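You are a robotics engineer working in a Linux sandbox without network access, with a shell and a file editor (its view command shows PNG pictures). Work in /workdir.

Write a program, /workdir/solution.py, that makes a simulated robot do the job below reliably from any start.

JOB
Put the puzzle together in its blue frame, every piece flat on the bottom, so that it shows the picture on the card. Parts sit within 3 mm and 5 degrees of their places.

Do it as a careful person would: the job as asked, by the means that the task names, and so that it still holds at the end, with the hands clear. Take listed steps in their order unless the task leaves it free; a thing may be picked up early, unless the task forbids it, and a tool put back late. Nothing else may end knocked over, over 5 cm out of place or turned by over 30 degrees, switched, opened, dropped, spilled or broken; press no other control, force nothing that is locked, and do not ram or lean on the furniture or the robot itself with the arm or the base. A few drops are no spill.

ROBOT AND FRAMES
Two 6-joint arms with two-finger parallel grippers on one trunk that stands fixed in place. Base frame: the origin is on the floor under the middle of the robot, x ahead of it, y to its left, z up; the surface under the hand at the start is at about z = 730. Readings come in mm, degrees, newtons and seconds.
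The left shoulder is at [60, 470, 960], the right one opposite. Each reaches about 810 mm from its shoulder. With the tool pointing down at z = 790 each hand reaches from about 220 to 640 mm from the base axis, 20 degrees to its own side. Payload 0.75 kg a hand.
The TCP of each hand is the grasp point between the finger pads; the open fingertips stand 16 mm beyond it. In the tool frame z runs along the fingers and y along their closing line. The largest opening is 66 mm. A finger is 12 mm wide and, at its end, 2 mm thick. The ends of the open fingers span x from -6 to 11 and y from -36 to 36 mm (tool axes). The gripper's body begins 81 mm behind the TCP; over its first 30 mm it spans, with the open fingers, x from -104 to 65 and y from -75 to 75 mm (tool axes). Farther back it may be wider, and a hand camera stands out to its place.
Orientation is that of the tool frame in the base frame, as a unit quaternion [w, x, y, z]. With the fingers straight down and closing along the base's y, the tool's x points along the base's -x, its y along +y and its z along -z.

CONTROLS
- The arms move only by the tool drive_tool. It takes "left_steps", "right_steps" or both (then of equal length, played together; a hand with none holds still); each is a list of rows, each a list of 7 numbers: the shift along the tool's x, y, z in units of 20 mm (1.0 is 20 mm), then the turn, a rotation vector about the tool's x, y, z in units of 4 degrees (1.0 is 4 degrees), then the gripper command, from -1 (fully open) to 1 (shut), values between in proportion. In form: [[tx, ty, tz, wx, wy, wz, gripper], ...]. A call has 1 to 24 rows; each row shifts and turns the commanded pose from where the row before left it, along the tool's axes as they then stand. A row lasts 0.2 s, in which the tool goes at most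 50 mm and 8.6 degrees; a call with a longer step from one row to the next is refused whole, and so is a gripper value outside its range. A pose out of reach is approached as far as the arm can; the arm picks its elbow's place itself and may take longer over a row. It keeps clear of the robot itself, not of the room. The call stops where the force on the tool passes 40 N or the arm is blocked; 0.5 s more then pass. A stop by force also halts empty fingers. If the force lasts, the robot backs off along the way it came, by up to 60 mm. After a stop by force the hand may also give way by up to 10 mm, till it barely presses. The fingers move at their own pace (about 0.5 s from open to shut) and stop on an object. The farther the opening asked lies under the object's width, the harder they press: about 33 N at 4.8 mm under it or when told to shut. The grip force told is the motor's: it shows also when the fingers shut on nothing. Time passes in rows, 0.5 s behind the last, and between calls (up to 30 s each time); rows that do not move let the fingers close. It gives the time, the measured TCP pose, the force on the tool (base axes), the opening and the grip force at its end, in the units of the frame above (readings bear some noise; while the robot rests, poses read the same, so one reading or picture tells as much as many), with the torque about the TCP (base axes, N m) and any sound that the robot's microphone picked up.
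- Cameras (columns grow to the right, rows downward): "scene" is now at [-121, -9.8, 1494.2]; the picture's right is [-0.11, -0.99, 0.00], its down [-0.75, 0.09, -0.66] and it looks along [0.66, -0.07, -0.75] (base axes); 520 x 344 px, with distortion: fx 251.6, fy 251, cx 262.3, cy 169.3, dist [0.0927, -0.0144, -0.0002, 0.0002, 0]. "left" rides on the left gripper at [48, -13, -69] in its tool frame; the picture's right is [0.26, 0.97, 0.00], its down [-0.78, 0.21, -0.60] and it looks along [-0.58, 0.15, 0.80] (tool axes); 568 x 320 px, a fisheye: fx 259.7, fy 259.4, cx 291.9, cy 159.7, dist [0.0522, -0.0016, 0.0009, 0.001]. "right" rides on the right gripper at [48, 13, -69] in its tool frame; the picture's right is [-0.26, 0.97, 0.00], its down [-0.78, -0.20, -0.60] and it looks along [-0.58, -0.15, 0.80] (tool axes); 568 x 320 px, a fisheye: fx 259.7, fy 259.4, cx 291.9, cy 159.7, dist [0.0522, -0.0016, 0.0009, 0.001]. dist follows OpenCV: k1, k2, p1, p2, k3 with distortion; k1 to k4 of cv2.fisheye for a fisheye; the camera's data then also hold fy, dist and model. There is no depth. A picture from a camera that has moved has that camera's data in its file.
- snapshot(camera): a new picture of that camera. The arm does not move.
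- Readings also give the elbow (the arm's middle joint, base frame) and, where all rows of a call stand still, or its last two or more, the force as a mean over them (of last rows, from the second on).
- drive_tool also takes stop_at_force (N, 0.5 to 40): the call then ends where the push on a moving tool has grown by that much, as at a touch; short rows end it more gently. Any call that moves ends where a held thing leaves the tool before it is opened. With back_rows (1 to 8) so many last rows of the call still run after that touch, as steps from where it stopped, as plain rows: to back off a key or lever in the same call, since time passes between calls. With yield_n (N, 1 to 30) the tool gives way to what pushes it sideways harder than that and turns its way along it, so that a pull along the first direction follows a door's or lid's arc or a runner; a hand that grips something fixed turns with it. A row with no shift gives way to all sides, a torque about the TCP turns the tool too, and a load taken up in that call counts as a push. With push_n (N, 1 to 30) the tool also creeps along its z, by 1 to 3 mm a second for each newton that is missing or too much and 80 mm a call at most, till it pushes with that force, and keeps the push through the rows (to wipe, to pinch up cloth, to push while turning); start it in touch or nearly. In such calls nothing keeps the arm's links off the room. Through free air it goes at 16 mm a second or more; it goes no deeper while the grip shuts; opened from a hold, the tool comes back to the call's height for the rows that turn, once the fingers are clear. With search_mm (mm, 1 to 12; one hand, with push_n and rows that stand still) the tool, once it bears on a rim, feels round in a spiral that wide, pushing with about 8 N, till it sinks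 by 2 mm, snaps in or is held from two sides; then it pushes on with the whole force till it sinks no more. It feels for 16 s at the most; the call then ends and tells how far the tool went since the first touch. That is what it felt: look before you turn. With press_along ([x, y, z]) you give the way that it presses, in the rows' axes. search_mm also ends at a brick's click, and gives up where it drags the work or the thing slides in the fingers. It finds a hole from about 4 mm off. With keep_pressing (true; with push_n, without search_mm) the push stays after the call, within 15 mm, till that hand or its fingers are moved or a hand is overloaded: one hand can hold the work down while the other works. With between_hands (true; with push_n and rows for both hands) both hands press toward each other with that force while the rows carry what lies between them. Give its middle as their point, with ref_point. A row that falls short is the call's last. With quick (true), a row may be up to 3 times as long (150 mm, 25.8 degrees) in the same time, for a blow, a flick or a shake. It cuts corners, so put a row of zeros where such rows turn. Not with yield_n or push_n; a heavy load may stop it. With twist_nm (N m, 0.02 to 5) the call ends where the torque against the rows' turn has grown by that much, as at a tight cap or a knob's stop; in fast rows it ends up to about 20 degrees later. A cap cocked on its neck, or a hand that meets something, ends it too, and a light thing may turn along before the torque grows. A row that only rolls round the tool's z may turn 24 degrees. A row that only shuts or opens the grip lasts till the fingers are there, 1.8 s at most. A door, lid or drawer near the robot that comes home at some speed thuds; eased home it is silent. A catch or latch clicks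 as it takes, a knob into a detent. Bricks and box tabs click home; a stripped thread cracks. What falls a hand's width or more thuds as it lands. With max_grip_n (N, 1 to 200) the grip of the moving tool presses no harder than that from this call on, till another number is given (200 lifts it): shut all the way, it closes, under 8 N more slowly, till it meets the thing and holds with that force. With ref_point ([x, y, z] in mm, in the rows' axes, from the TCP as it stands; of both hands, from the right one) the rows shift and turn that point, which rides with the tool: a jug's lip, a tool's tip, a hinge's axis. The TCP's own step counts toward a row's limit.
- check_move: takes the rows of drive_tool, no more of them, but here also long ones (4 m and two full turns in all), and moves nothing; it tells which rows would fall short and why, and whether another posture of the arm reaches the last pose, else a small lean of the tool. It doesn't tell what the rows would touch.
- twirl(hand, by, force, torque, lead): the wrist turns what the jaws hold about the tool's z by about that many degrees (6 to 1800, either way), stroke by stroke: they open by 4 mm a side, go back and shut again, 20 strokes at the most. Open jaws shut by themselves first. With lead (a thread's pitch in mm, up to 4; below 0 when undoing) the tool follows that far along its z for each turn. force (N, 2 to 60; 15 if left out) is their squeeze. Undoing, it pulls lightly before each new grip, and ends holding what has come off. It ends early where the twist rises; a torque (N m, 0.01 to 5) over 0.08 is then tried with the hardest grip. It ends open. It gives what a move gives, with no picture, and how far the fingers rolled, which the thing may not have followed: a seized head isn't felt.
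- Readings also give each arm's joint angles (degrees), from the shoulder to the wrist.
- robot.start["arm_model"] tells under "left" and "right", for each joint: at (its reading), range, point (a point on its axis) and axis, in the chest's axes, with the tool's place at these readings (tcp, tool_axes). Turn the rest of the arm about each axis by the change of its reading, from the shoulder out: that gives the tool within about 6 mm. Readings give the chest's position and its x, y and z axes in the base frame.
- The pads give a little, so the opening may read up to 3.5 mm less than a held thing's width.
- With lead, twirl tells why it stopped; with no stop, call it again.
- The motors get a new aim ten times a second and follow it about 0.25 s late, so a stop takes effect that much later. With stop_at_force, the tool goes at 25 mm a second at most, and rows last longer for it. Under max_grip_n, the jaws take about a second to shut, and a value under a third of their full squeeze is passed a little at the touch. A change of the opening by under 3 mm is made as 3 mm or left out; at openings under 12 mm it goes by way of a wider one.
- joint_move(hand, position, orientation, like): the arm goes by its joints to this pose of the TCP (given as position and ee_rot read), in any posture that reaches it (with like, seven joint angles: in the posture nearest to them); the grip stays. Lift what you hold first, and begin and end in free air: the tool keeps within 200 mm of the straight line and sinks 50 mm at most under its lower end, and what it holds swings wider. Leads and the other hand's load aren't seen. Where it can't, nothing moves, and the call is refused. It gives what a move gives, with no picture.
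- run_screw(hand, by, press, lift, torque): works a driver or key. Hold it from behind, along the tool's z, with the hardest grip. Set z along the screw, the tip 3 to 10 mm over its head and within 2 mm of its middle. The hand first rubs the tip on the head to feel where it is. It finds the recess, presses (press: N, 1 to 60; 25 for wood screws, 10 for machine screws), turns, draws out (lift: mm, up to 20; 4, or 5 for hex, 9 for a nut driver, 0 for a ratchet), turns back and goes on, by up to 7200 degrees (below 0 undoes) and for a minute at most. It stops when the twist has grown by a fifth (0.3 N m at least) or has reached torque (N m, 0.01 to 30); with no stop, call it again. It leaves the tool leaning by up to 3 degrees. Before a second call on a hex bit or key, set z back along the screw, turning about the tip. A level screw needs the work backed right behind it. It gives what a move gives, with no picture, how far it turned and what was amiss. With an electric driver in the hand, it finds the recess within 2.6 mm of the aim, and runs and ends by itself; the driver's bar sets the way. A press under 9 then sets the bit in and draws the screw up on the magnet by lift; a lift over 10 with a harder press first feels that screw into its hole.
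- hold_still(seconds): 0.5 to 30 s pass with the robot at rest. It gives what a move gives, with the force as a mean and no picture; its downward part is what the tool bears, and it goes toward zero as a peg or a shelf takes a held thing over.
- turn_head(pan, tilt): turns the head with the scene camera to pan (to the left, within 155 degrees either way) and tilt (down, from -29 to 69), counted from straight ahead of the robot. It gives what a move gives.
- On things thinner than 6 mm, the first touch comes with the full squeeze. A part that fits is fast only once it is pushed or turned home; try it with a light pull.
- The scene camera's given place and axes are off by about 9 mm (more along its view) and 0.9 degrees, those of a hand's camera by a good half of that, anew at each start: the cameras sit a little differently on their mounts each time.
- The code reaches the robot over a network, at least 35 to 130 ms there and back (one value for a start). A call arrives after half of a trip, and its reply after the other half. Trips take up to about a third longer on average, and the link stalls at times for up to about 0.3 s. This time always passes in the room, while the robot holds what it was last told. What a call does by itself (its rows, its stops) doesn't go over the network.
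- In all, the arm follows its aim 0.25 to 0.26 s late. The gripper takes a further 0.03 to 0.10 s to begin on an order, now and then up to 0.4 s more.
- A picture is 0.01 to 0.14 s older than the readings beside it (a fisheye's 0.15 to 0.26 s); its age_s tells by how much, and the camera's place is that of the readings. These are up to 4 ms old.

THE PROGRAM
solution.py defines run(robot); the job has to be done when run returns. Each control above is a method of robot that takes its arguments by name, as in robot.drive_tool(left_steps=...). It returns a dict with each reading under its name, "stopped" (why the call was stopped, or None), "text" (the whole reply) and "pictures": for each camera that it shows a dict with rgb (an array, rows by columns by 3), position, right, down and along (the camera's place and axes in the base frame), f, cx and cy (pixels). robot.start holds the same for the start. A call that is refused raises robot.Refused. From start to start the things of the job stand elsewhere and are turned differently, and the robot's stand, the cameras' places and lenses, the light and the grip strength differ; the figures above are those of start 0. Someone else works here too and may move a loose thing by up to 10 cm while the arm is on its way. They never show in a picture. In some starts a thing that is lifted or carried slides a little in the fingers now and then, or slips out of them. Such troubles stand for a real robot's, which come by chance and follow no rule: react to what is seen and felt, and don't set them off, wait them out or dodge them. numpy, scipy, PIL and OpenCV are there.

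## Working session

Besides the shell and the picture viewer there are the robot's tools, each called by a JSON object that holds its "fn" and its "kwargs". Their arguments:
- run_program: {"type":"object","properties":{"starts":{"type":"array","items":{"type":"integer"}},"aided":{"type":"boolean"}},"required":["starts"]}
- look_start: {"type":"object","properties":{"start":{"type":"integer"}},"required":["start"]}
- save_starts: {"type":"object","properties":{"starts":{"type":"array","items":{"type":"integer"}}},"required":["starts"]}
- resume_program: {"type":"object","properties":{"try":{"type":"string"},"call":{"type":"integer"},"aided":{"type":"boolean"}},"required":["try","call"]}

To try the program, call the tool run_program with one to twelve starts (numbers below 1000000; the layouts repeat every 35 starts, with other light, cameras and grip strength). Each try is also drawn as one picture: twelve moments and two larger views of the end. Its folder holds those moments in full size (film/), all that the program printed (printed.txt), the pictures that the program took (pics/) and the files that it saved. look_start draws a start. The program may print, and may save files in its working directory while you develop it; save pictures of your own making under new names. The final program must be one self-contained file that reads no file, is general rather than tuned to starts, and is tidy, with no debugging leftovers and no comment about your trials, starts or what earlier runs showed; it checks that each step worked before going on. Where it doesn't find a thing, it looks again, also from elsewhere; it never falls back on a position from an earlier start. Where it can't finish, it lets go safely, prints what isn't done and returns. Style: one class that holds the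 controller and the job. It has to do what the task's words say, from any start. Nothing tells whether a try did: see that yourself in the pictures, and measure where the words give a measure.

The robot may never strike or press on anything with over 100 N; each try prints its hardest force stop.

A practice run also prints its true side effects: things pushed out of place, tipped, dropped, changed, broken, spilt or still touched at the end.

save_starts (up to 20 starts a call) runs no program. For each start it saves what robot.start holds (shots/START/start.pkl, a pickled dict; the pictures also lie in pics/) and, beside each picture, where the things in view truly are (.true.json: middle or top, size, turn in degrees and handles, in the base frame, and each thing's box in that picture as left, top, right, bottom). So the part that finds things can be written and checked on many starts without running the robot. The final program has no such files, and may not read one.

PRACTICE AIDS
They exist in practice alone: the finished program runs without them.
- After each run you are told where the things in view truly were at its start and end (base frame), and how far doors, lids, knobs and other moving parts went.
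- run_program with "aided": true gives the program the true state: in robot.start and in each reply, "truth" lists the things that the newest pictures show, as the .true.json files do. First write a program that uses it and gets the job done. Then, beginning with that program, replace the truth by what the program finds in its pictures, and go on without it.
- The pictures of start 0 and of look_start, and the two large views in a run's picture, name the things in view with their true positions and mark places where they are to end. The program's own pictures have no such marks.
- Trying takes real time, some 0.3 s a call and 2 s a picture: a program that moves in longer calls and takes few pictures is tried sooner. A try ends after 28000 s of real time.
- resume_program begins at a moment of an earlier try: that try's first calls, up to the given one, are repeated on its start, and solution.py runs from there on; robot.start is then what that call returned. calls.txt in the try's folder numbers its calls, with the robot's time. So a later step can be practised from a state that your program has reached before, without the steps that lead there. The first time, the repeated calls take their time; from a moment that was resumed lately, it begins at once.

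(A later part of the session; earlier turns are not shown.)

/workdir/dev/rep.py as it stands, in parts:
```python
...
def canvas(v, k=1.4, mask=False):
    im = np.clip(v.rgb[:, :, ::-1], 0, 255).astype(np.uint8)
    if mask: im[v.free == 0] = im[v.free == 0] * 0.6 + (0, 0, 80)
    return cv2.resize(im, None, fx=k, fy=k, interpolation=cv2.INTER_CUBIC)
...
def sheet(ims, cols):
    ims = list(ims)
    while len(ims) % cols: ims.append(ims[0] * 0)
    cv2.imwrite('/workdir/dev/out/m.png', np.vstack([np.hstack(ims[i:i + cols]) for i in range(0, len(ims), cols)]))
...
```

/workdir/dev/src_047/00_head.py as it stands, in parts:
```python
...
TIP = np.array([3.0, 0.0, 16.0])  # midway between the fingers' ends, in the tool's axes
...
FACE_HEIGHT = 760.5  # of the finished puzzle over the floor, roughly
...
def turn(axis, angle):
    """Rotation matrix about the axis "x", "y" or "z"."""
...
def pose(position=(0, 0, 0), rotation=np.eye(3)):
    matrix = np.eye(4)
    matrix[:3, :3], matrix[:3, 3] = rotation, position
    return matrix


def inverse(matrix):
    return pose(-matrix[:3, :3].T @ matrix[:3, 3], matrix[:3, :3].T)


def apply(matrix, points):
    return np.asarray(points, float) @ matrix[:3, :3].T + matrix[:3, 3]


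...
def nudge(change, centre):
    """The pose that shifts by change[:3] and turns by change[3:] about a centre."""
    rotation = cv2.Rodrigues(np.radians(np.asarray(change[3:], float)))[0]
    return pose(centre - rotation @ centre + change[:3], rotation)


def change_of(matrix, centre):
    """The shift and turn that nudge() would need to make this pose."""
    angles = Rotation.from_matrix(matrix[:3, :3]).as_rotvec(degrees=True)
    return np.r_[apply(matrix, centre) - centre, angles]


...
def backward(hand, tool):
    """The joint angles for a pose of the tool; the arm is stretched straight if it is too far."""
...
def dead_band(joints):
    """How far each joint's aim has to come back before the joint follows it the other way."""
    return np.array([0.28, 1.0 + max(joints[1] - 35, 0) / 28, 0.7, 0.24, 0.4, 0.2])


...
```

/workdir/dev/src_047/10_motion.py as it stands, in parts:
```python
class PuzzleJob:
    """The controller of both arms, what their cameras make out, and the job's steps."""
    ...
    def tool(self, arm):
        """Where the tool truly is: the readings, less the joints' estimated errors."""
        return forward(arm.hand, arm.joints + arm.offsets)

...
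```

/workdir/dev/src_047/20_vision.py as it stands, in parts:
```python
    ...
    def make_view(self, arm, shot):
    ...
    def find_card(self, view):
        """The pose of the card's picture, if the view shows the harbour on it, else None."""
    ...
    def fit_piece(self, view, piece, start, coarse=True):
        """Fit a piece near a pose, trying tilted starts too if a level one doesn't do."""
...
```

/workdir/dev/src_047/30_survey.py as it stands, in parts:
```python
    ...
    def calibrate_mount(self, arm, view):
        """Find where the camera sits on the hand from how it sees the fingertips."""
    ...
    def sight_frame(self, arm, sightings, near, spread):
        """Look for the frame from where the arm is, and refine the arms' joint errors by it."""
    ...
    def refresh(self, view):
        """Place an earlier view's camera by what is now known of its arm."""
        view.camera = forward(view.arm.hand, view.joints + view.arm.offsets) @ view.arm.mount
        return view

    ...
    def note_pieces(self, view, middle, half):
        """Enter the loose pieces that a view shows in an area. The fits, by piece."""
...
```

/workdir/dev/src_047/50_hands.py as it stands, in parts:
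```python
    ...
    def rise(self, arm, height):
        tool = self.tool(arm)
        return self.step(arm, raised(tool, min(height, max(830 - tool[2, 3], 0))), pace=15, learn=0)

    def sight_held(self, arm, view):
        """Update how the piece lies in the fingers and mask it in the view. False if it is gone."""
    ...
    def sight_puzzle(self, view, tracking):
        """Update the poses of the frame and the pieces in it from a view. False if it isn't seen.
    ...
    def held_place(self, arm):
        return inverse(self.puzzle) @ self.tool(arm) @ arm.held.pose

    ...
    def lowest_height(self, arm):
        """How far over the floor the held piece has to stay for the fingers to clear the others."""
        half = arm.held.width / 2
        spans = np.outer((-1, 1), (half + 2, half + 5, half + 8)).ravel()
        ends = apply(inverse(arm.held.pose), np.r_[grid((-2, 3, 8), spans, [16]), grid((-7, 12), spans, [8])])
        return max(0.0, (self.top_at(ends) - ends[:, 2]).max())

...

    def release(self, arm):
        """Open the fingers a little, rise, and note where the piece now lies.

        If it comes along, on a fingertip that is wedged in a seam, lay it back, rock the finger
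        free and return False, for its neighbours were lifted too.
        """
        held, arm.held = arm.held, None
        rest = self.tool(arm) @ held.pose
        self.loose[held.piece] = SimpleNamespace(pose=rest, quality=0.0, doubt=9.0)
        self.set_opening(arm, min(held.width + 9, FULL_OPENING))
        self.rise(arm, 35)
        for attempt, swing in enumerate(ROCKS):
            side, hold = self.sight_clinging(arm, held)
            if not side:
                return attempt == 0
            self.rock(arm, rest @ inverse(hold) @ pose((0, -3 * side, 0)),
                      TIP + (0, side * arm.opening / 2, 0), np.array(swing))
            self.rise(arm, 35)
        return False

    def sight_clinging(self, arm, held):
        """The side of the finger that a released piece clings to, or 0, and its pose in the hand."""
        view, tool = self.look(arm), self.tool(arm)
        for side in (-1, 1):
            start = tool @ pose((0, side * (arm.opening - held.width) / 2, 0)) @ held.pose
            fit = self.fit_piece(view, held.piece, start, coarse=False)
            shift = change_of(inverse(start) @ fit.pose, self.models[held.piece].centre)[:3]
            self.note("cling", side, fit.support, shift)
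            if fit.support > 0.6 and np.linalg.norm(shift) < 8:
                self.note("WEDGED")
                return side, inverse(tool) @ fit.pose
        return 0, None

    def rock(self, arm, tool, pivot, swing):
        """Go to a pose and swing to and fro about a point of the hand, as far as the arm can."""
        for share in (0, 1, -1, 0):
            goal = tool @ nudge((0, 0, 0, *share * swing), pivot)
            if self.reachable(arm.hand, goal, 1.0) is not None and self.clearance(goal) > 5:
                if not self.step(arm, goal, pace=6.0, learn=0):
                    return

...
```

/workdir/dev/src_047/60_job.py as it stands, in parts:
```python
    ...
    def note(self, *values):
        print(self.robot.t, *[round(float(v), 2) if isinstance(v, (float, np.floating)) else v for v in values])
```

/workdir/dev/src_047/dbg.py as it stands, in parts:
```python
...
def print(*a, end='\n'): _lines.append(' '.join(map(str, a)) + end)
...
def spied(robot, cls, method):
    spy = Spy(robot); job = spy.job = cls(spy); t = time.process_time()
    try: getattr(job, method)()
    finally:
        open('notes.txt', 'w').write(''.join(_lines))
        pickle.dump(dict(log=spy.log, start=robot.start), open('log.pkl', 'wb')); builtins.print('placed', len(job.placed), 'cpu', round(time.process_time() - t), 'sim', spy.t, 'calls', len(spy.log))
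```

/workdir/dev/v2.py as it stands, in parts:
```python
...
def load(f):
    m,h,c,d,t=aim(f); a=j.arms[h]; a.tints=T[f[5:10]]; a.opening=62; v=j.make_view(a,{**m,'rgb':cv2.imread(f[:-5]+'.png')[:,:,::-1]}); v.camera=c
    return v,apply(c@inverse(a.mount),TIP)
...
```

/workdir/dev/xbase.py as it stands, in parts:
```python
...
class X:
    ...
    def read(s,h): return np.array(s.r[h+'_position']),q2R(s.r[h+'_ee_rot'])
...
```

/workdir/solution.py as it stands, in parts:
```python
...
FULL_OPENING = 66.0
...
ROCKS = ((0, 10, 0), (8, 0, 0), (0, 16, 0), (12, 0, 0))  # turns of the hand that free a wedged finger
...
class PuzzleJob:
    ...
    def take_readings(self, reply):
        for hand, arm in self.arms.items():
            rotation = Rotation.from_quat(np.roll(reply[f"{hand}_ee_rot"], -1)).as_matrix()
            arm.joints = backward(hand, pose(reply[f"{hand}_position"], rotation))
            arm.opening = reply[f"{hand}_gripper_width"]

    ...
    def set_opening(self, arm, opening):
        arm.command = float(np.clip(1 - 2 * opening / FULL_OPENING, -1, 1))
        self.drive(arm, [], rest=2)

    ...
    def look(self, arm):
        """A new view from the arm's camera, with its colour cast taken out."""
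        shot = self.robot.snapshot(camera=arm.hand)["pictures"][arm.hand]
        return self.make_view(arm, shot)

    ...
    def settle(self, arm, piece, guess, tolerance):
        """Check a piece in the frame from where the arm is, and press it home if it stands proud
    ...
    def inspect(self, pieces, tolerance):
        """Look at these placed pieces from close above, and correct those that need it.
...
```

View /workdir/dev/out/m.png

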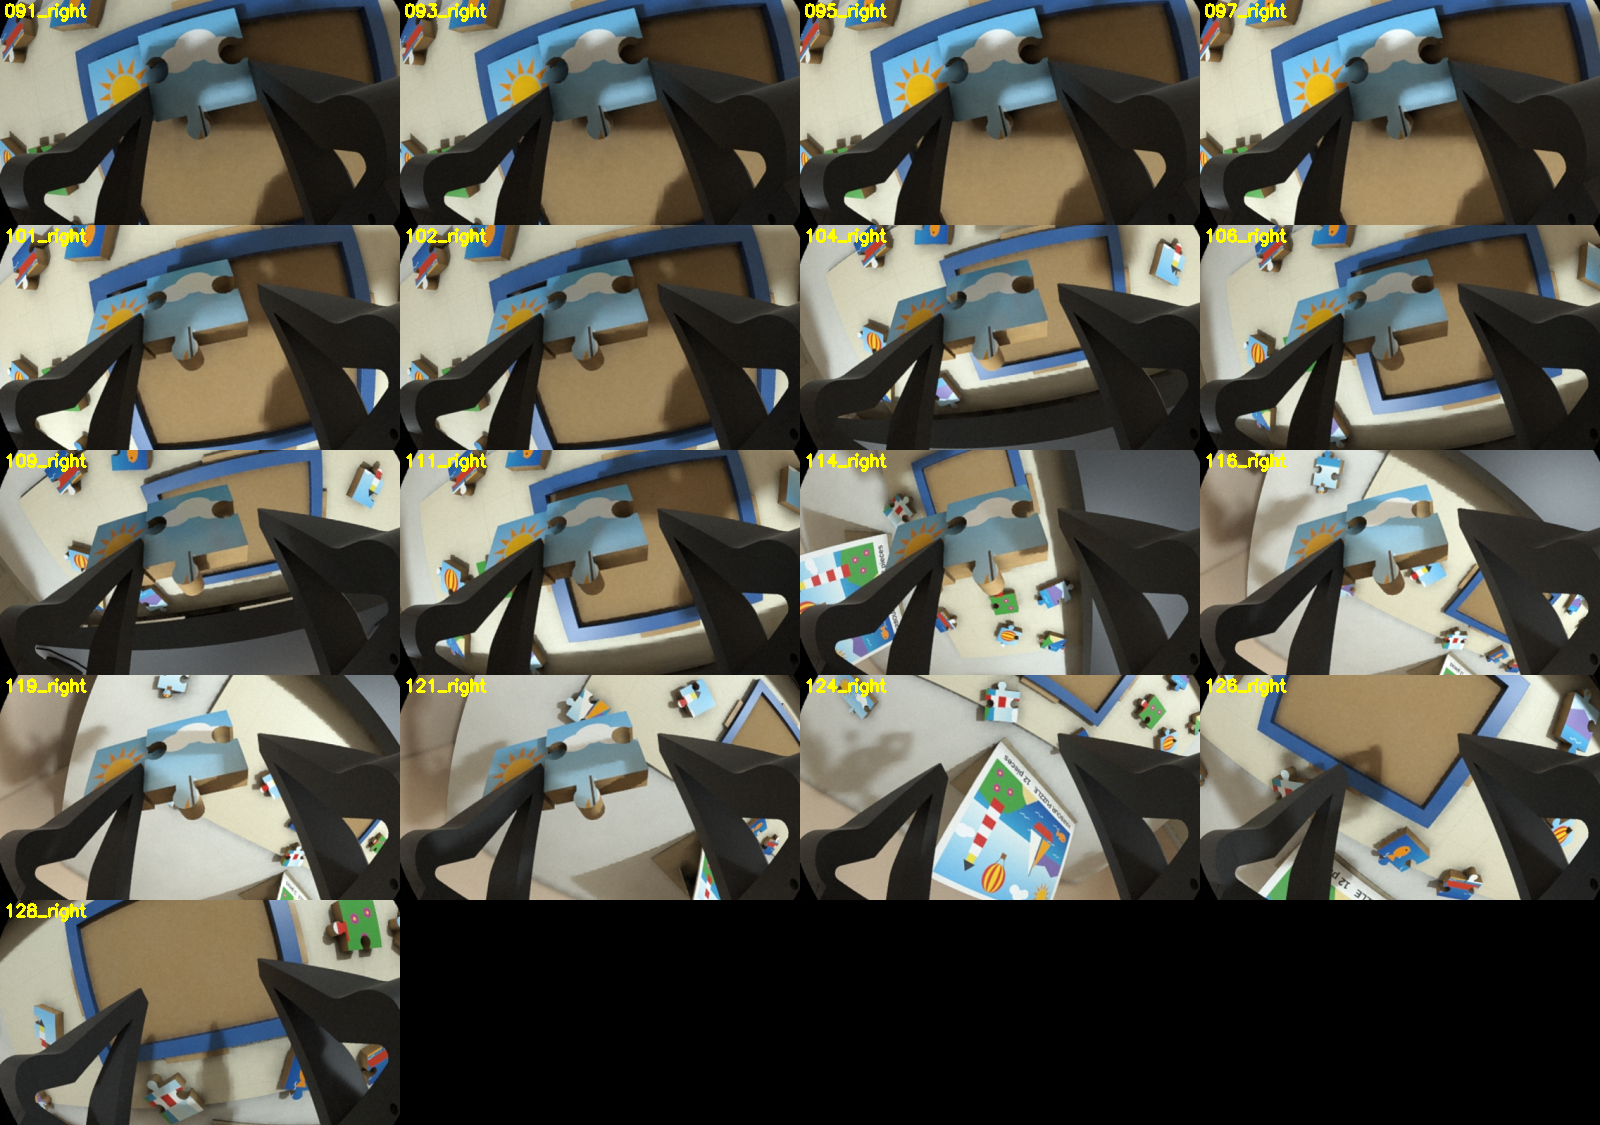

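```bash
cd /workdir/dev; cat w1.py; cat src/dbg.py; cat e0.py; ls ../runs | tail -32; sed -n 60,86p ../runs/047_start137026/calls.txt; ls ../runs/047_start137026/pics | grep png | head -40 | tr '\n' ' '; head -3 ../runs/036*/calls.txt
```

```text
exec(open('rep.py').read())
PuzzleJob.note=lambda *a:None
j=PuzzleJob(SimpleNamespace(start=pickle.load(open('../runs/035_start104031/log.pkl','rb'))['start']))
R=Run('035_start104031')
def cam(m): return pose(m['position'],Rotation.from_matrix(np.array([m['right'],m['down'],m['along']]).T).as_matrix())
mount0=j.arms['right'].mount.copy()
n=[i for i,e in enumerate(R.snaps) if e['state']['arms']['right'].held and e['state']['arms']['right'].held.piece==9][-1]
R.state(n); j=R.job; arm=j.arms['right']; print(n,arm.held.width,arm.opening,arm.joints,arm.lead,arm.aim-arm.joints)
def view(k,op):
    f=f'../runs/034_start104031/pics/{k:03d}_right'; m=json.load(open(f+'.json')); arm.joints=backward('right',cam(m)@inverse(mount0)); arm.opening=op
    return j.make_view(arm,{**m,'rgb':cv2.imread(f+'.png')[:,:,::-1]})
op=arm.opening
for k in (89,91,93,95,98,100,102,104,106,109):
    v=view(k,op); ok=j.sight_held(arm,v), j.sight_puzzle(v,k!=89)
    print(k,ok,change_of(j.held_place(arm),j.models[9].centre),'tip in piece',apply(inverse(arm.held.pose),np.array([[3,-27,16],[3,27,16.]]))[:,2],'lowest',j.lowest_height(arm), 'z',apply(j.tool(arm),TIP))
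st=dict(arms=j.arms,frame=j.frame,puzzle=j.puzzle,card=j.card,loose=j.loose,placed=j.placed)
arm.aim=arm.joints+R.snaps[n]['state']['arms']['right'].aim-R.snaps[n]['state']['arms']['right'].joints
pickle.dump(st,open('wedge.pkl','wb'))
held=arm.held; v=view(112,held.width+9)
for s in (-1,1):
    start=j.tool(arm)@pose((0,s*4.5,0))@held.pose
    f=j.fit_piece(v,9,start,coarse=False); print(s,f.support,change_of(inverse(start)@f.pose,j.models[9].centre))


import pickle, time, builtins
np.set_printoptions(precision=2, suppress=True, linewidth=200)
_lines = []
def print(*a, end='\n'): _lines.append(' '.join(map(str, a)) + end)
class Spy:
    def __init__(s, robot): s.r = robot; s.log = []; s.start = robot.start; s.Refused = robot.Refused; s.job = None; s.tag = ''; s.t = 0
    def __getattr__(s, name):
        def call(**kw):
            rep = getattr(s.r, name)(**kw); s.t = rep.get('time_s', s.t)
            e = dict(name=name, kw=kw, tag=s.tag, t=s.t, rep={k: v for k, v in rep.items() if k != 'pictures'})
            if name == 'snapshot':
                shot = dict(rep['pictures'][kw['camera']]); shot['rgb'] = None; e['shot'] = shot; e['n'] = sum(x['name'] == 'snapshot' for x in s.log)
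                j = s.job
                e['state'] = pickle.loads(pickle.dumps(dict(arms=j.arms, frame=j.frame, puzzle=j.puzzle, card=j.card, loose=j.loose, placed=j.placed)))
                print('   snap', e['n'], 'call', len(s.log) + 1)
            if name == 'check_move' and 'short' in rep['text']: print('CHECK', rep['text'][:200].replace('\n', '|'))
            if name == 'drive_tool' and (rep['stopped'] or 'short' in rep['text']): print('STOP', s.tag, rep['stopped'], rep['text'][:300].replace('\n', '|'))
            s.log.append(e); return rep
        return call
def spied(robot, cls, method):
    spy = Spy(robot); job = spy.job = cls(spy); t = time.process_time()
    try: getattr(job, method)()
    finally:
        open('notes.txt', 'w').write(''.join(_lines))
        pickle.dump(dict(log=spy.log, start=robot.start), open('log.pkl', 'wb')); builtins.print('placed', len(job.placed), 'cpu', round(time.process_time() - t), 'sim', spy.t, 'calls', len(spy.log))
def run(robot): spied(robot, PuzzleJob, 'run')
035_start104031
035_start105012
036_start104031
037_start104031
038_start105012
039_start105012
040_start105012
041_start105012
042_start105012
043_start0
044_start105012
045_start105012
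046_start120034
046_start121015
046_start122032
046_start123013
046_start124029
046_start125011
046_start126027
046_start127008
047_start128024
047_start129005
047_start130021
047_start131002
047_start132018
047_start133034
047_start134001
047_start135020
047_start136010
047_start137026
047_start138007
047_start139023
60 89.5 s drive_tool
61 90.9 s drive_tool
62 91.0 s snapshot
63 96.5 s drive_tool
64 98.7 s drive_tool
65 98.9 s snapshot
66 100.5 s drive_tool
67 100.6 s snapshot
68 101.9 s drive_tool
69 102.0 s snapshot
70 103.1 s drive_tool
71 103.2 s snapshot
72 104.9 s drive_tool
73 105.0 s snapshot
74 108.3 s drive_tool
75 108.4 s snapshot
76 109.5 s drive_tool
77 109.6 s snapshot
78 111.2 s drive_tool
79 111.4 s snapshot
80 112.4 s drive_tool
81 112.5 s snapshot
82 113.8 s drive_tool
83 115.2 s drive_tool
84 115.3 s snapshot
85 115.5 s snapshot
86 117.4 s drive_tool
000_left.png 000_right.png 000_scene.png 006_right.png 008_right.png 011_right.png 013_right.png 017_right.png 020_right.png 024_left.png 026_left.png 028_left.png 031_left.png 037_right.png 039_right.png 041_right.png 045_right.png 048_right.png 050_right.png 052_right.png 055_right.png 057_right.png 060_right.png 061_right.png 067_right.png 070_right.png 072_right.png 075_right.png 079_right.png 081_right.png 084_right.png 086_right.png 088_right.png 091_right.png 093_right.png 095_right.png 097_right.png 101_right.png 102_right.png 104_right.png 1 3.0 s drive_tool
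2 3.9 s drive_tool
3 5.9 s drive_tool
```

{"fn": "save_starts", "kwargs": {"starts": [137026]}}

```text
shots/137026: start.pkl, pics/000_scene.true.json, pics/000_right.true.json, pics/000_left.true.json
```

```bash
cd /workdir/dev; cat > w3.py <<'E'
exec(open('rep.py').read())
import os
PuzzleJob.note=lambda s,*a: None
def cam(m): return pose(m['position'],Rotation.from_matrix(np.array([m['right'],m['down'],m['along']]).T).as_matrix())
start=pickle.load(open('../shots/137026/start.pkl','rb'))
j=PuzzleJob(SimpleNamespace(start=start)); m0={h:a.mount.copy() for h,a in j.arms.items()}
print([j.calibrate_mount(a,j.make_view(a,start['pictures'][h])) for h,a in j.arms.items()])
fs=sorted((int(os.path.basename(f).split('_')[0]),f) for f in glob.glob('../runs/047_start137026/pics/*.png'))[3:]
F=dict(fs)
def view(k,op=66):
    f=F[k]; h='left' if 'left' in f else 'right'; arm=j.arms[h]; m=json.load(open(f[:-4]+'.json')); arm.joints=backward(h,cam(m)@inverse(m0[h])); arm.opening=op
    return j.make_view(arm,{**m,'rgb':cv2.imread(f)[:,:,::-1]})
S=[];V=[]
for k,_ in fs[:10]:
    v=view(k); j.look=lambda a:v
    _,fit=j.sight_frame(v.arm,S,j.frame if S else pose((400,-180,FACE_HEIGHT),turn('z',-90)),70 if S else 150); V.append(v)
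for v in V:
    if j.card is None: j.card=j.find_card(j.refresh(v))
del j.look
print(j.frame[:3,3],j.card is not None)
j.placed={8:np.eye(4)}; arm=j.arms['right']
f=j.note_pieces(view(72),np.array([217,-477]),(100,100)); f=f.get(9) or j.fit_piece(view(72),9,j.note_pieces(view(67),np.array([217,-477]),(100,100))[9].pose); print(f.support)
arm.held=SimpleNamespace(piece=9,width=53.2,pose=inverse(j.tool(view(72).arm))@f.pose)
print(j.sight_held(arm,view(75,52))); j.puzzle=j.frame
for k in (79,81,84,86,88,91,93,95,97):
    v=view(k,52); ok=j.sight_held(arm,v),j.sight_puzzle(v,k>79)
    print(k,ok,change_of(j.held_place(arm),j.models[9].centre),change_of(j.placed[8],j.models[8].centre)[[0,1,5]],'tip in piece',apply(inverse(arm.held.pose),np.array([[-2,-26.6,16],[8,-26.6,16.]])).ravel(),'lowest',round(j.lowest_height(arm),1))
arm.aim=arm.joints+arm.lead-dead_band(arm.joints)/2; arm.command=1-2*46.2/66; j.arms['left'].parked=True; j.loose={}
pickle.dump(dict(arms=j.arms,frame=j.frame,puzzle=j.puzzle,card=j.card,loose=j.loose,placed=j.placed),open('wedge2.pkl','wb'))
held=arm.held; v=view(101,held.width+9); ims=[]
for s in (-1,1):
  for a in range(-50,51,10):
    st=j.tool(arm)@nudge((0,s*4.5,0,0,a,0),TIP)@held.pose
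    f=j.fit_piece(v,9,st,coarse=False); print(s,a,round(f.support,2),change_of(inverse(j.tool(arm))@f.pose@inverse(held.pose),TIP+(0,s*26.6,0)))
v=view(97,52); im=canvas(v,6)[400:1200,900:1700]; v=view(101,62); im2=canvas(v,6)[400:1200,900:1700]; sheet([im,im2],2)
E
python w3.py; python w1.py
```

```text
[np.True_, np.True_]
[ 328.03 -120.75  760.63] True
0.9847715736040609
True
79 (True, True) [ 2.26  5.29 48.17  0.71  0.43 -0.5 ] [-0.28  0.46 -0.02] tip in piece [-52.58  37.8   -5.6  -52.57  46.39  -0.47] lowest 5.7
81 (True, True) [-1.78  2.96 28.67  0.69  0.48 -0.13] [-0.29  0.42  0.03] tip in piece [-52.55  37.76  -5.52 -52.55  46.36  -0.42] lowest 5.6
84 (True, True) [ 1.13 -0.11 17.53  0.15 -0.05 -0.35] [-0.3   0.41  0.05] tip in piece [-52.54  37.69  -5.47 -52.54  46.3   -0.39] lowest 5.5
86 (True, True) [-1.02 -0.26 18.37 -0.09 -0.06  0.18] [-0.32  0.38  0.05] tip in piece [-52.53  37.7   -5.49 -52.54  46.32  -0.43] lowest 5.5
88 (True, True) [ 0.06  0.69 14.91  0.14 -0.07  0.01] [-0.32  0.44  0.09] tip in piece [-52.53  37.69  -5.46 -52.54  46.31  -0.39] lowest 5.5
91 (True, True) [ 1.07  0.6  11.58 -0.11 -0.35  0.27] [ 0.62  0.41 -0.1 ] tip in piece [-52.53  37.7   -5.53 -52.54  46.32  -0.45] lowest 5.6
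93 (True, True) [ 0.72  0.53  9.7   0.03  0.09 -0.5 ] [1.24 0.58 0.08] tip in piece [-52.54  37.72  -5.59 -52.54  46.33  -0.5 ] lowest 5.6
95 (True, True) [ 1.22 -0.14  5.59  0.07 -0.04 -0.24] [ 0.87  0.41 -0.71] tip in piece [-52.55  37.71  -5.56 -52.55  46.32  -0.48] lowest 5.6
97 (True, True) [-0.05  0.08  5.41  0.12 -0.23  0.28] [-0.31  0.43 -0.87] tip in piece [-52.56  37.73  -5.61 -52.57  46.35  -0.53] lowest 5.7
-1 -50 0.93 [ -1.54  -4.53   1.56   3.25 -35.09   1.32]
-1 -40 0.93 [ -1.56  -4.53   1.59   3.25 -35.06   1.32]
-1 -30 0.93 [ -1.57  -4.53   1.61   3.26 -35.02   1.33]
-1 -20 0.36 [  3.98  -4.67  -0.8    1.75 -13.25   1.6 ]
-1 -10 0.36 [  3.85  -4.78  -0.56   1.72 -12.99   1.58]
-1 0 0.32 [ 0.81 -4.42  5.37  1.83 -3.76  1.89]
-1 10 0.26 [-2.01 -3.16 10.22  1.49 11.72  2.19]
-1 20 0.28 [-1.59 -3.28  7.85  0.88 28.55  2.22]
-1 30 0.33 [-0.62 -3.61  5.16  0.71 34.46  2.2 ]
-1 40 0.31 [ 0.12 -3.69  3.48  0.57 37.17  2.21]
-1 50 0.29 [ 1.74 -3.8  -0.49  0.41 42.88  2.16]
1 -50 0.29 [ -0.07   6.48  -3.09   2.79 -39.64   1.11]
1 -40 0.27 [ -1.69   6.26   0.01   2.86 -37.77   1.19]
1 -30 0.27 [ -3.23   5.49   3.06   2.73 -35.79   1.21]
1 -20 0.28 [  4.39   6.82  -3.65   1.23 -18.34   1.16]
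1 -10 0.27 [  2.03   5.2    0.88   1.81 -13.09   1.71]
1 0 0.26 [-0.43  3.31  5.81  0.04 -5.3   0.84]
1 10 0.26 [-4.09 -0.21 11.94  1.32 13.73  2.14]
1 20 0.25 [-4.06 -0.6  11.12  1.14 22.42  2.23]
1 30 0.3 [-2.63 -2.27  7.11  0.88 33.1   2.35]
1 40 0.31 [-2.13 -1.77  5.8   0.46 35.3   2.03]
1 50 0.26 [ 0.42  0.93 -0.49  0.3  44.19  2.1 ]
38 53.2 51.8 [37.35 47.65 71.32  7.51 72.62 33.22] [ 0.06  0.35  0.62 -0.32  0.16  0.38] [-0.25 -0.36  0.25 -0.68  0.23  0.24]
89 (True, True) [ 0.51  4.44 28.32  0.94 -0.25 -0.1 ] tip in piece [-5.53 -5.84] lowest 6.754552699447428 z [ 439.02 -148.8   782.65]
91 (True, True) [-0.81  2.71 18.92  0.23 -0.07  0.17] tip in piece [-5.55 -5.79] lowest 6.698890818019327 z [ 436.1  -147.65  771.68]
93 (True, True) [-0.61  0.61 16.9  -0.11  0.07 -0.08] tip in piece [-5.56 -5.78] lowest 6.698417427667467 z [ 434.34 -147.38  770.76]
95 (True, True) [ 0.73  0.21 13.54  0.4   0.24  0.  ] tip in piece [-5.46 -5.83] lowest 6.798808190273748 z [ 434.15 -148.59  768.05]
98 (True, True) [ 1.09 -0.72 10.78 -0.03 -0.06 -0.08] tip in piece [-5.51 -5.82] lowest 6.766281497946011 z [ 433.03 -149.1   765.23]
100 (True, True) [-0.31  0.18  7.64  0.32  0.13 -0.12] tip in piece [-5.51 -5.82] lowest 6.758502331225152 z [ 434.17 -147.65  761.72]
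102 (True, True) [ 1.01 -2.21  8.86 -0.35 -0.33 -0.22] tip in piece [-5.58 -5.84] lowest 6.777793188380205 z [ 431.65 -148.86  763.2 ]
104 (True, True) [ 1.3  -3.64  5.57 -0.2  -0.05 -0.09] tip in piece [-5.58 -5.88] lowest 6.830221747806208 z [ 430.21 -149.3   760.35]
106 (True, True) [ 0.38 -1.63  7.19 -0.05 -0.44  0.06] tip in piece [-5.57 -5.87] lowest 6.820406934792402 z [ 432.11 -148.71  761.74]
109 (True, True) [ 0.02 -0.76  6.83  0.04 -0.05  0.45] tip in piece [-5.58 -5.87] lowest 6.825548987231201 z [ 433.15 -148.3   761.43]
-1 0.27807486631016043 [-0.54 -0.08  1.68 -4.44  1.86  1.47]
1 0.9526315789473684 [-0.13  0.67 -0.88 -0.69  1.57  1.32]
```

View /workdir/dev/out/m.png

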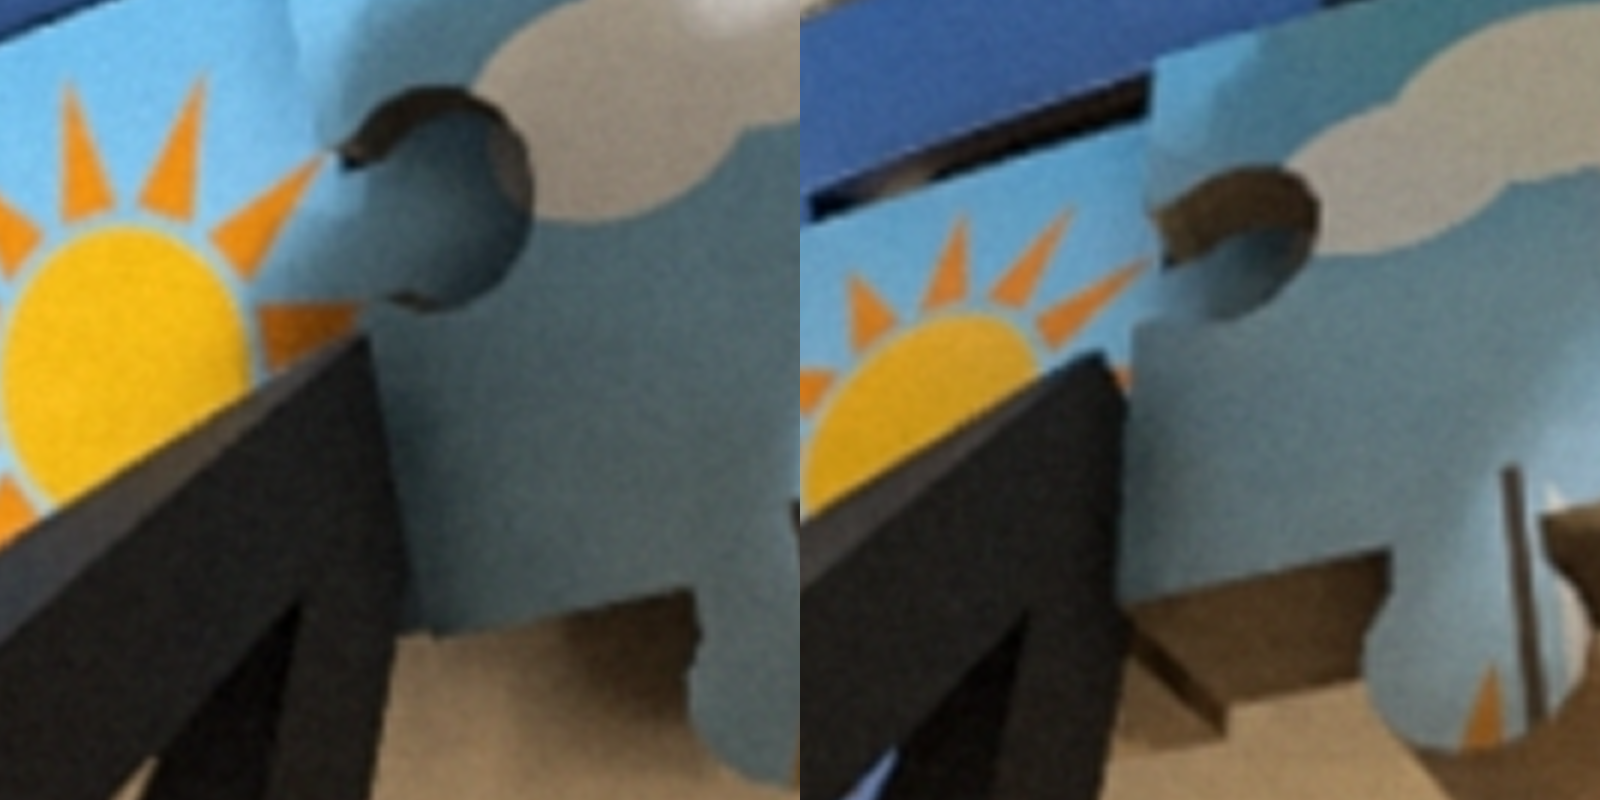

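```bash
cd /workdir/dev; cat ed.py; grep -n "def release" -A46 src/50_hands.py | grep -n note; cat > /tmp/e.py <<'E'
from ed import *
s=open(D).read()
a=s.index("    def release(self, arm):"); b=s.index("    def rock(self, arm")
s=s[:a]+'''    def release(self, arm):
        """Open the fingers a little, rise, and note where the piece now lies.

        If it comes along, on a fingertip that is wedged in a seam, lay it back, rock the finger
        free and return False, for its neighbours were lifted too.
        """
        held, arm.held, tool = arm.held, None, self.tool(arm)
        self.loose[held.piece] = SimpleNamespace(pose=tool @ held.pose, quality=0.0, doubt=9.0)
        self.set_opening(arm, min(held.width + 9, FULL_OPENING))
        self.rise(arm, 35)
        for attempt, swing in enumerate(ROCKS):
            side = self.sight_clinging(arm, held)
            if not side:
                return attempt == 0
            self.note('WEDGED', side)
            self.rock(arm, tool @ pose((0, -7 * side, 0)), TIP + (0, side * arm.opening / 2, 0), swing)
            self.rise(arm, 35)
        return False

    def sight_clinging(self, arm, held):
        """The side of the finger that a released piece hangs on, however far it has swung, or 0."""
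        view, tool = self.look(arm), self.tool(arm)
        if self.fit_piece(view, held.piece, self.loose[held.piece].pose, coarse=False).support > 0.7:
            return 0
        for side, angle in itertools.product((-1, 1), range(-60, 61, 12)):
            start = tool @ nudge((0, side * (arm.opening - held.width) / 2, 0, 0, angle, 0), TIP) @ held.pose
            fit = self.fit_piece(view, held.piece, start, coarse=False)
            shift = apply(inverse(tool) @ fit.pose @ inverse(held.pose), TIP) - TIP
            self.note('cling', side, angle, round(fit.support, 2), shift) if fit.support > 0.4 else None
            if fit.support > 0.55 and np.linalg.norm(shift) < 10:
                return np.sign(shift[1])
        return 0

'''+s[b:]
s=s.replace("nudge((0, 0, 0, *share * swing), pivot)","nudge(share * np.r_[0, 0, 0, swing], pivot)")
open(D,'w').write(s)
E
python < /tmp/e.py; cat > mkw3.py <<'E'
import sys,pickle,base64,glob
st={104031:pickle.load(open('wedge.pkl','rb')),137026:pickle.load(open('wedge2.pkl','rb'))}; L=pickle.load(open('../runs/035_start104031/log.pkl','rb'))
src=''.join(open(f).read() for f in sorted(glob.glob('src/[0-8]*.py')))+open('src/dbg.py').read()
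shots={h:{k:v for k,v in s.items() if k!='rgb'} for h,s in L['start']['pictures'].items()}
src+=f"\nimport base64\nSTATES,SHOTS=pickle.loads(base64.b64decode({base64.b64encode(pickle.dumps((st,shots)))!r}))\n"+(open(sys.argv[1]).read() if len(sys.argv)>1 else '')
src+='''
def run(robot):
    if not robot.start.get('pictures') or 'left' not in robot.start['pictures']: robot.start['pictures']=SHOTS
    def go(self):
        for k,v in STATES[104031 if robot.start['right_position'][0]>390 else 137026].items(): setattr(self,k,v)
        self.take_readings(robot.start); arm=self.arms['right']
        self.note(self.release(arm)); self.note(self.settle(arm,9,self.loose[9].pose,4.0)); self.note(self.inspect(list(self.placed),4.0))
        builtins.print(''.join(l for l in _lines if 'snap' not in l and 'adapt' not in l))
    PuzzleJob.go=go; spied(robot,PuzzleJob,'go')
'''
open('../solution.py','w').write(src); compile(src,'s','exec')
E
python mkw3.py; tail -1 ../runs/036*/calls.txt; grep -c . ../runs/036*/calls.txt; ls ../runs/036*/pics | head; sed -n 88,100p ../runs/034_start104031/calls.txt; cat ../runs/037*/printed.txt | head
```

```text
def sub(p,a,b):
    s=open(p).read(); assert s.count(a)>=1,(p,a); open(p,'w').write(s.replace(a,b))
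def between(p,a,b,new):
    s=open(p).read(); i=s.index(a); j=s.index(b,i) if b else len(s); open(p,'w').write(s[:i]+new+s[j:])
H,M,V,S,P,D,J=['/workdir/dev/src/'+f for f in ('00_head.py','10_motion.py','20_vision.py','30_survey.py','40_plan.py','50_hands.py','60_job.py')]
2:272-        """Open the fingers a little, rise, and note where the piece now lies.
28:298-            self.note("cling", side, fit.support, shift)
30:300-                self.note("WEDGED")
106 135.9 s snapshot
106
110_right.json
110_right.png
113_right.json
113_right.png
115_right.json
115_right.png
118_right.json
118_right.png
120_right.json
120_right.png
88 121.7 s snapshot
89 122.9 s drive_tool
90 123.0 s snapshot
91 124.0 s drive_tool
92 124.1 s snapshot
93 125.3 s drive_tool
94 126.7 s drive_tool
95 126.8 s snapshot
96 128.7 s drive_tool
97 128.8 s snapshot
98 134.7 s drive_tool
99 134.8 s snapshot
100 138.6 s drive_tool
127.1 cling -1 0.26 [-0.34  0.05  1.3 ]
127.1 cling 1 0.95 [-0.17  0.68 -0.88]
127.1 WEDGED
129.0 rock 0 [ 0 10  0]
130.5 rock 1 [ 0 10  0]
132.3 rock -1 [ 0 10  0]
133.8 rock 0 [ 0 10  0]
135.2 cling -1 0.09 [ 2.74 -2.41 -6.19]
135.2 cling 1 0.32 [-0.13 -3.5  -7.1 ]
135.2 False
```

{"fn": "resume_program", "kwargs": {"try": "047_start137026", "call": 81}}

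```text
start 137026: the program ran to its end; ended at 132 s after 14 calls; force stops 0; side effects: none; picture: runs/049_start137026/film.png
truly, at the start (base frame, mm): puzzle piece middle [476.0, -12.0, 747.0], turned -20.0 degrees; puzzle piece middle [225.0, 70.0, 747.0], turned 104.0 degrees; puzzle piece middle [481.0, -268.0, 747.0], turned -6.0 degrees; puzzle piece middle [482.0, 94.0, 747.0], turned 102.0 degrees; puzzle piece middle [476.0, -466.0, 747.0], turned -97.0 degrees; puzzle piece middle [217.0, -477.0, 747.0], turned 84.0 degrees; puzzle piece middle [245.0, 208.0, 747.0], turned -35.0 degrees; puzzle piece middle [293.0, -577.0, 738.0], turned -74.0 degrees; puzzle piece middle [343.0, 162.0, 747.0], turned -123.0 degrees; puzzle piece middle [330.0, 63.0, 747.0], turned 179.0 degrees; puzzle piece middle [476.0, -168.0, 747.0], turned 24.0 degrees; puzzle piece middle [363.0, -329.0, 747.0], turned 63.0 degrees; puzzle frame middle [330.0, -125.0, 745.0], turned -90.0 degrees; cream project board middle [330.0, -125.0, 737.0], turned -90.0 degrees
truly, at the end (base frame, mm): puzzle piece middle [476.0, -12.0, 747.0], turned -20.0 degrees; puzzle piece middle [225.0, 70.0, 747.0], turned 104.0 degrees; puzzle piece middle [378.0, -54.0, 752.0], turned -90.0 degrees; puzzle piece middle [483.0, 95.0, 747.0], turned 102.0 degrees; puzzle piece middle [476.0, -466.0, 747.0], turned -97.0 degrees; puzzle piece middle [372.0, -99.0, 752.0], turned -87.0 degrees; puzzle piece middle [245.0, 208.0, 747.0], turned -35.0 degrees; puzzle piece middle [293.0, -577.0, 738.0], turned -74.0 degrees; puzzle piece middle [343.0, 162.0, 747.0], turned -123.0 degrees; puzzle piece middle [330.0, 63.0, 747.0], turned 179.0 degrees; puzzle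 piece middle [476.0, -168.0, 747.0], turned 24.0 degrees; puzzle piece middle [363.0, -329.0, 747.0], turned 63.0 degrees; puzzle frame middle [331.0, -124.0, 745.0], turned -90.0 degrees; cream project board middle [330.0, -125.0, 737.0], turned -90.0 degrees; harbour picture card middle [660.0, -17.0, 841.0], turned -110.0 degrees
115.9 cling -1 -48 0.92 [-2.16 -4.5   2.28]
115.9 WEDGED -1.0
124.2 False
124.2 frame [-1.18  0.81 -0.22 -0.02  0.09  0.38] 0.88 301
124.2 SEAT 9 [ 0.13 -2.39  0.08 -0.65  0.5   2.77] 0.9 0.58
124.2 True
126.2 frame [-0.99  0.53  0.3   0.01  0.03  0.02] 0.93 308
126.2 CHECKED 8 [-0.56 -4.09  0.2  -0.62  0.07 -0.16] 0.88 [0.26 0.24 1.19 1.79 1.7  0.37] [-0.66 -4.03 -0.13]
126.2 CHECKED 9 [-0.67 -3.33  1.77 -1.11  0.73  3.18] 0.81 [0.24 0.22 1.79 2.77 2.23 0.43] [-0.34 -3.03  3.05]
131.4 frame [-1.37  0.9   0.3  -0.14  0.12  0.31] 0.93 592
131.4 CHECKED 8 [-0.27 -3.75  0.76 -0.1   0.52 -0.2 ] 0.92 [0.14 0.2  0.61 0.77 0.88 0.26] [-0.45 -3.51 -0.36]
131.4 CHECKED 9 [ 0.07 -2.89  0.64 -0.28 -0.51  2.64] 0.92 [0.14 0.21 0.67 0.91 0.97 0.27] [ 0.21 -2.7   2.7 ]
131.4 DOUBTED []
131.4 True

placed 2 cpu 1 sim 131.4 calls 14
```

{"fn": "resume_program", "kwargs": {"try": "034_start104031", "call": 92}}

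```text
start 104031: the program ran to its end; ended at 137 s after 12 calls; force stops 0; side effects: none; picture: runs/050_start104031/film.png
truly, at the start (base frame, mm): puzzle piece middle [279.0, 179.0, 747.0], turned -20.0 degrees; puzzle piece middle [278.0, 47.0, 747.0], turned 110.0 degrees; puzzle piece middle [387.0, -369.0, 747.0], turned 7.0 degrees; puzzle piece middle [516.0, 23.0, 747.0], turned -14.0 degrees; puzzle piece middle [471.0, -541.0, 747.0], turned 144.0 degrees; puzzle piece middle [349.0, -580.0, 742.0], turned -14.0 degrees; puzzle piece middle [414.0, 278.0, 738.0], turned -97.0 degrees; puzzle piece middle [309.0, -486.0, 747.0], turned -180.0 degrees; puzzle piece middle [495.0, 157.0, 747.0], turned -44.0 degrees; puzzle piece middle [380.0, 13.0, 747.0], turned 179.0 degrees; puzzle piece middle [460.0, -390.0, 747.0], turned 88.0 degrees; puzzle piece middle [282.0, -371.0, 747.0], turned 79.0 degrees; puzzle frame middle [380.0, -175.0, 745.0], turned -90.0 degrees; cream project board middle [380.0, -175.0, 737.0], turned -90.0 degrees
truly, at the end (base frame, mm): puzzle piece middle [279.0, 179.0, 747.0], turned -20.0 degrees; puzzle piece middle [278.0, 47.0, 747.0], turned 110.0 degrees; puzzle piece middle [429.0, -105.0, 752.0], turned -88.0 degrees; puzzle piece middle [516.0, 23.0, 747.0], turned -14.0 degrees; puzzle piece middle [471.0, -541.0, 747.0], turned 144.0 degrees; puzzle piece middle [423.0, -149.0, 752.0], turned -89.0 degrees; puzzle piece middle [414.0, 278.0, 738.0], turned -97.0 degrees; puzzle piece middle [309.0, -486.0, 747.0], turned -180.0 degrees; puzzle piece middle [495.0, 157.0, 747.0], turned -44.0 degrees; puzzle piece middle [380.0, 13.0, 747.0], turned 179.0 degrees; puzzle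 piece middle [460.0, -390.0, 747.0], turned 88.0 degrees; puzzle piece middle [282.0, -371.0, 747.0], turned 79.0 degrees; puzzle frame middle [381.0, -174.0, 745.0], turned -89.0 degrees; cream project board middle [380.0, -175.0, 737.0], turned -90.0 degrees; harbour picture card middle [674.0, -289.0, 841.0], turned -84.0 degrees
127.3 cling 1 -24 0.95 [-0.79  4.58  0.72]
127.3 WEDGED 1.0
135.3 False
135.3 frame [-0.51  0.47 -0.4   0.15  0.15  0.69] 0.85 267
135.3 SEAT 9 [ 0.45 -0.46 -0.34  0.2  -0.44  0.26] 0.97 -0.06
135.3 True
136.9 frame [-1.41  1.33 -0.11  0.34  0.24  0.63] 0.97 538
136.9 CHECKED 8 [ 1.04 -1.36 -0.12  0.01 -0.44  0.79] 0.93 [0.11 0.23 0.62 0.94 1.31 0.35] [ 1.07 -1.36  0.77]
136.9 CHECKED 9 [ 0.97 -0.62 -0.04  0.25 -0.3   0.32] 0.98 [0.11 0.19 0.54 0.72 0.8  0.24] [ 0.97 -0.63  0.35]
136.9 DOUBTED []
136.9 True

placed 2 cpu 1 sim 136.9 calls 12
```

```bash
cd /workdir/dev; echo "ROCKS=((0,0,0),(0,0,0))+ROCKS" > /tmp/x.py; python mkw3.py /tmp/x.py
```

```text
(no output)
```

{"fn": "resume_program", "kwargs": {"try": "047_start137026", "call": 81}}

```text
start 137026: the program ran to its end; ended at 279 s after 140 calls; force stops 0; side effects: none; picture: runs/051_start137026/film.png
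truly, at the start (base frame, mm): puzzle piece middle [476.0, -12.0, 747.0], turned -20.0 degrees; puzzle piece middle [225.0, 70.0, 747.0], turned 104.0 degrees; puzzle piece middle [481.0, -268.0, 747.0], turned -6.0 degrees; puzzle piece middle [482.0, 94.0, 747.0], turned 102.0 degrees; puzzle piece middle [476.0, -466.0, 747.0], turned -97.0 degrees; puzzle piece middle [217.0, -477.0, 747.0], turned 84.0 degrees; puzzle piece middle [245.0, 208.0, 747.0], turned -35.0 degrees; puzzle piece middle [293.0, -577.0, 738.0], turned -74.0 degrees; puzzle piece middle [343.0, 162.0, 747.0], turned -123.0 degrees; puzzle piece middle [330.0, 63.0, 747.0], turned 179.0 degrees; puzzle piece middle [476.0, -168.0, 747.0], turned 24.0 degrees; puzzle piece middle [363.0, -329.0, 747.0], turned 63.0 degrees; puzzle frame middle [330.0, -125.0, 745.0], turned -90.0 degrees; cream project board middle [330.0, -125.0, 737.0], turned -90.0 degrees
truly, at the end (base frame, mm): puzzle piece middle [477.0, -12.0, 747.0], turned -20.0 degrees; puzzle piece middle [225.0, 70.0, 747.0], turned 104.0 degrees; puzzle piece middle [377.0, -55.0, 752.0], turned -90.0 degrees; puzzle piece middle [483.0, 95.0, 747.0], turned 102.0 degrees; puzzle piece middle [476.0, -466.0, 747.0], turned -97.0 degrees; puzzle piece middle [371.0, -99.0, 752.0], turned -89.0 degrees; puzzle piece middle [245.0, 208.0, 747.0], turned -35.0 degrees; puzzle piece middle [293.0, -577.0, 738.0], turned -74.0 degrees; puzzle piece middle [343.0, 162.0, 747.0], turned -123.0 degrees; puzzle piece middle [330.0, 63.0, 747.0], turned 179.0 degrees; puzzle piece middle [476.0, -168.0, 747.0], turned 24.0 degrees; puzzle piece middle [363.0, -329.0, 747.0], turned 63.0 degrees; puzzle frame middle [331.0, -124.0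, 745.0], turned -90.0 degrees; cream project board middle [330.0, -125.0, 737.0], turned -90.0 degrees; harbour picture card middle [660.0, -17.0, 841.0], turned -110.0 degrees
9.8 PRESS 8
179.8 STROKE None
182.9 frame [-0.89  0.75  1.17 -0.26 -0.17  0.29] 0.95 416
187.4 SHOVE [ 5.09 -0.05] [5.65 0.14] 761.18
188.8 SHOVE [ 5.09 -0.05] [ 1.75 -3.02] 760.74
190.2 SHOVE [ 5.09 -0.05] [1.59 0.93] 761.23
191.8 SHOVE [ 5.09 -0.05] [-1.25 -1.7 ] 761.1
196.1 frame [-0.39  0.38 -0.33  0.05  0.01 -0.01] 0.96 537
196.1 SEAT 8 [ 0.75 -5.2  -0.12  0.58  0.47 -0.28] 0.96 0.31
196.1 PRESS 8
196.1 STROKE None
199.0 frame [-1.47  0.96  0.59 -0.03 -0.09  0.24] 0.95 437
203.5 SHOVE [5.19 0.79] [5.17 0.91] 761.0
204.9 SHOVE [5.19 0.79] [ 3.52 -0.93] 760.87
206.3 SHOVE [5.19 0.79] [ 1.94 -1.76] 760.84
207.8 SHOVE [5.19 0.79] [ 2.03 -1.25] 760.87
212.0 frame [ 0.04  0.14  0.09 -0.1  -0.11 -0.06] 0.96 534
212.0 SEAT 8 [ 0.53 -4.71 -0.03  0.31  0.56 -0.42] 0.96 0.32
212.0 PRESS 8
212.0 STROKE None
215.2 frame [-1.28  1.25  0.71 -0.14 -0.04  0.25] 0.97 433
219.5 SHOVE [4.69 0.57] [4.46 0.37] 760.93
220.9 SHOVE [4.69 0.57] [ 1.86 -2.48] 760.79
222.3 SHOVE [4.69 0.57] [ 2.   -1.24] 760.82
223.8 SHOVE [4.69 0.57] [ 0.85 -2.27] 760.97
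228.1 frame [-0.32 -0.22  0.26 -0.11 -0.08 -0.07] 0.97 531
228.1 SEAT 8 [ 0.62 -4.53 -0.05  0.39  0.54 -0.59] 0.97 0.33
229.8 frame [-1.12  1.44  0.68 -0.15  0.15  0.31] 0.94 446
229.8 SEAT 9 [ 0.41 -4.61 -0.02 -0.3   0.2   0.54] 0.93 0.2
229.8 PRESS 9
229.8 STROKE None
233.2 frame [-1.23  1.55  0.74 -0.14  0.1   0.24] 0.91 266
237.7 SHOVE [4.61 0.44] [5.21 0.3 ] 762.78
239.2 SHOVE [4.61 0.44] [ 1.82 -0.76] 761.12
240.6 SHOVE [4.61 0.44] [ 0.91 -1.32] 761.13
242.0 SHOVE [4.61 0.44] [0.12 1.52] 761.31
246.3 frame [ 0.01 -0.03 -0.02 -0.11 -0.02  0.05] 0.97 538
246.3 SEAT 9 [ 0.35 -4.43  0.08  0.34 -0.59  0.43] 0.96 0.5
246.3 PRESS 9
246.3 STROKE None
249.3 frame [-1.21  1.34  0.58 -0.25  0.22  0.2 ] 0.96 367
253.8 SHOVE [4.42 0.36] [4.42 0.46] 761.06
255.2 SHOVE [4.42 0.36] [ 2.97 -0.74] 761.07
256.7 SHOVE [4.42 0.36] [ 2.63 -0.93] 761.05
258.1 SHOVE [4.42 0.36] [ 2.43 -1.02] 761.15
262.4 frame [-0.1   0.18 -0.12  0.1  -0.2   0.  ] 0.98 526
262.4 SEAT 9 [ 0.45 -4.38  0.1   0.05 -0.65  0.51] 0.97 0.42
262.4 PRESS 9
262.4 STROKE None
265.6 frame [-1.1   1.54  0.68 -0.2   0.16  0.28] 0.93 336
270.2 SHOVE [4.36 0.47] [4.31 0.5 ] 761.06
271.6 SHOVE [4.36 0.47] [ 2.32 -0.99] 760.75
273.0 SHOVE [4.36 0.47] [ 2.08 -1.18] 760.73
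274.4 SHOVE [4.36 0.47] [ 1.98 -1.18] 760.73
278.7 frame [-0.25 -0.05  0.02 -0.05 -0.05 -0.01] 0.98 530
278.7 SEAT 9 [ 0.45 -4.41  0.15 -0.07 -0.74  0.51] 0.98 0.52
278.7 False

placed 2 cpu 4 sim 278.7 calls 140
```

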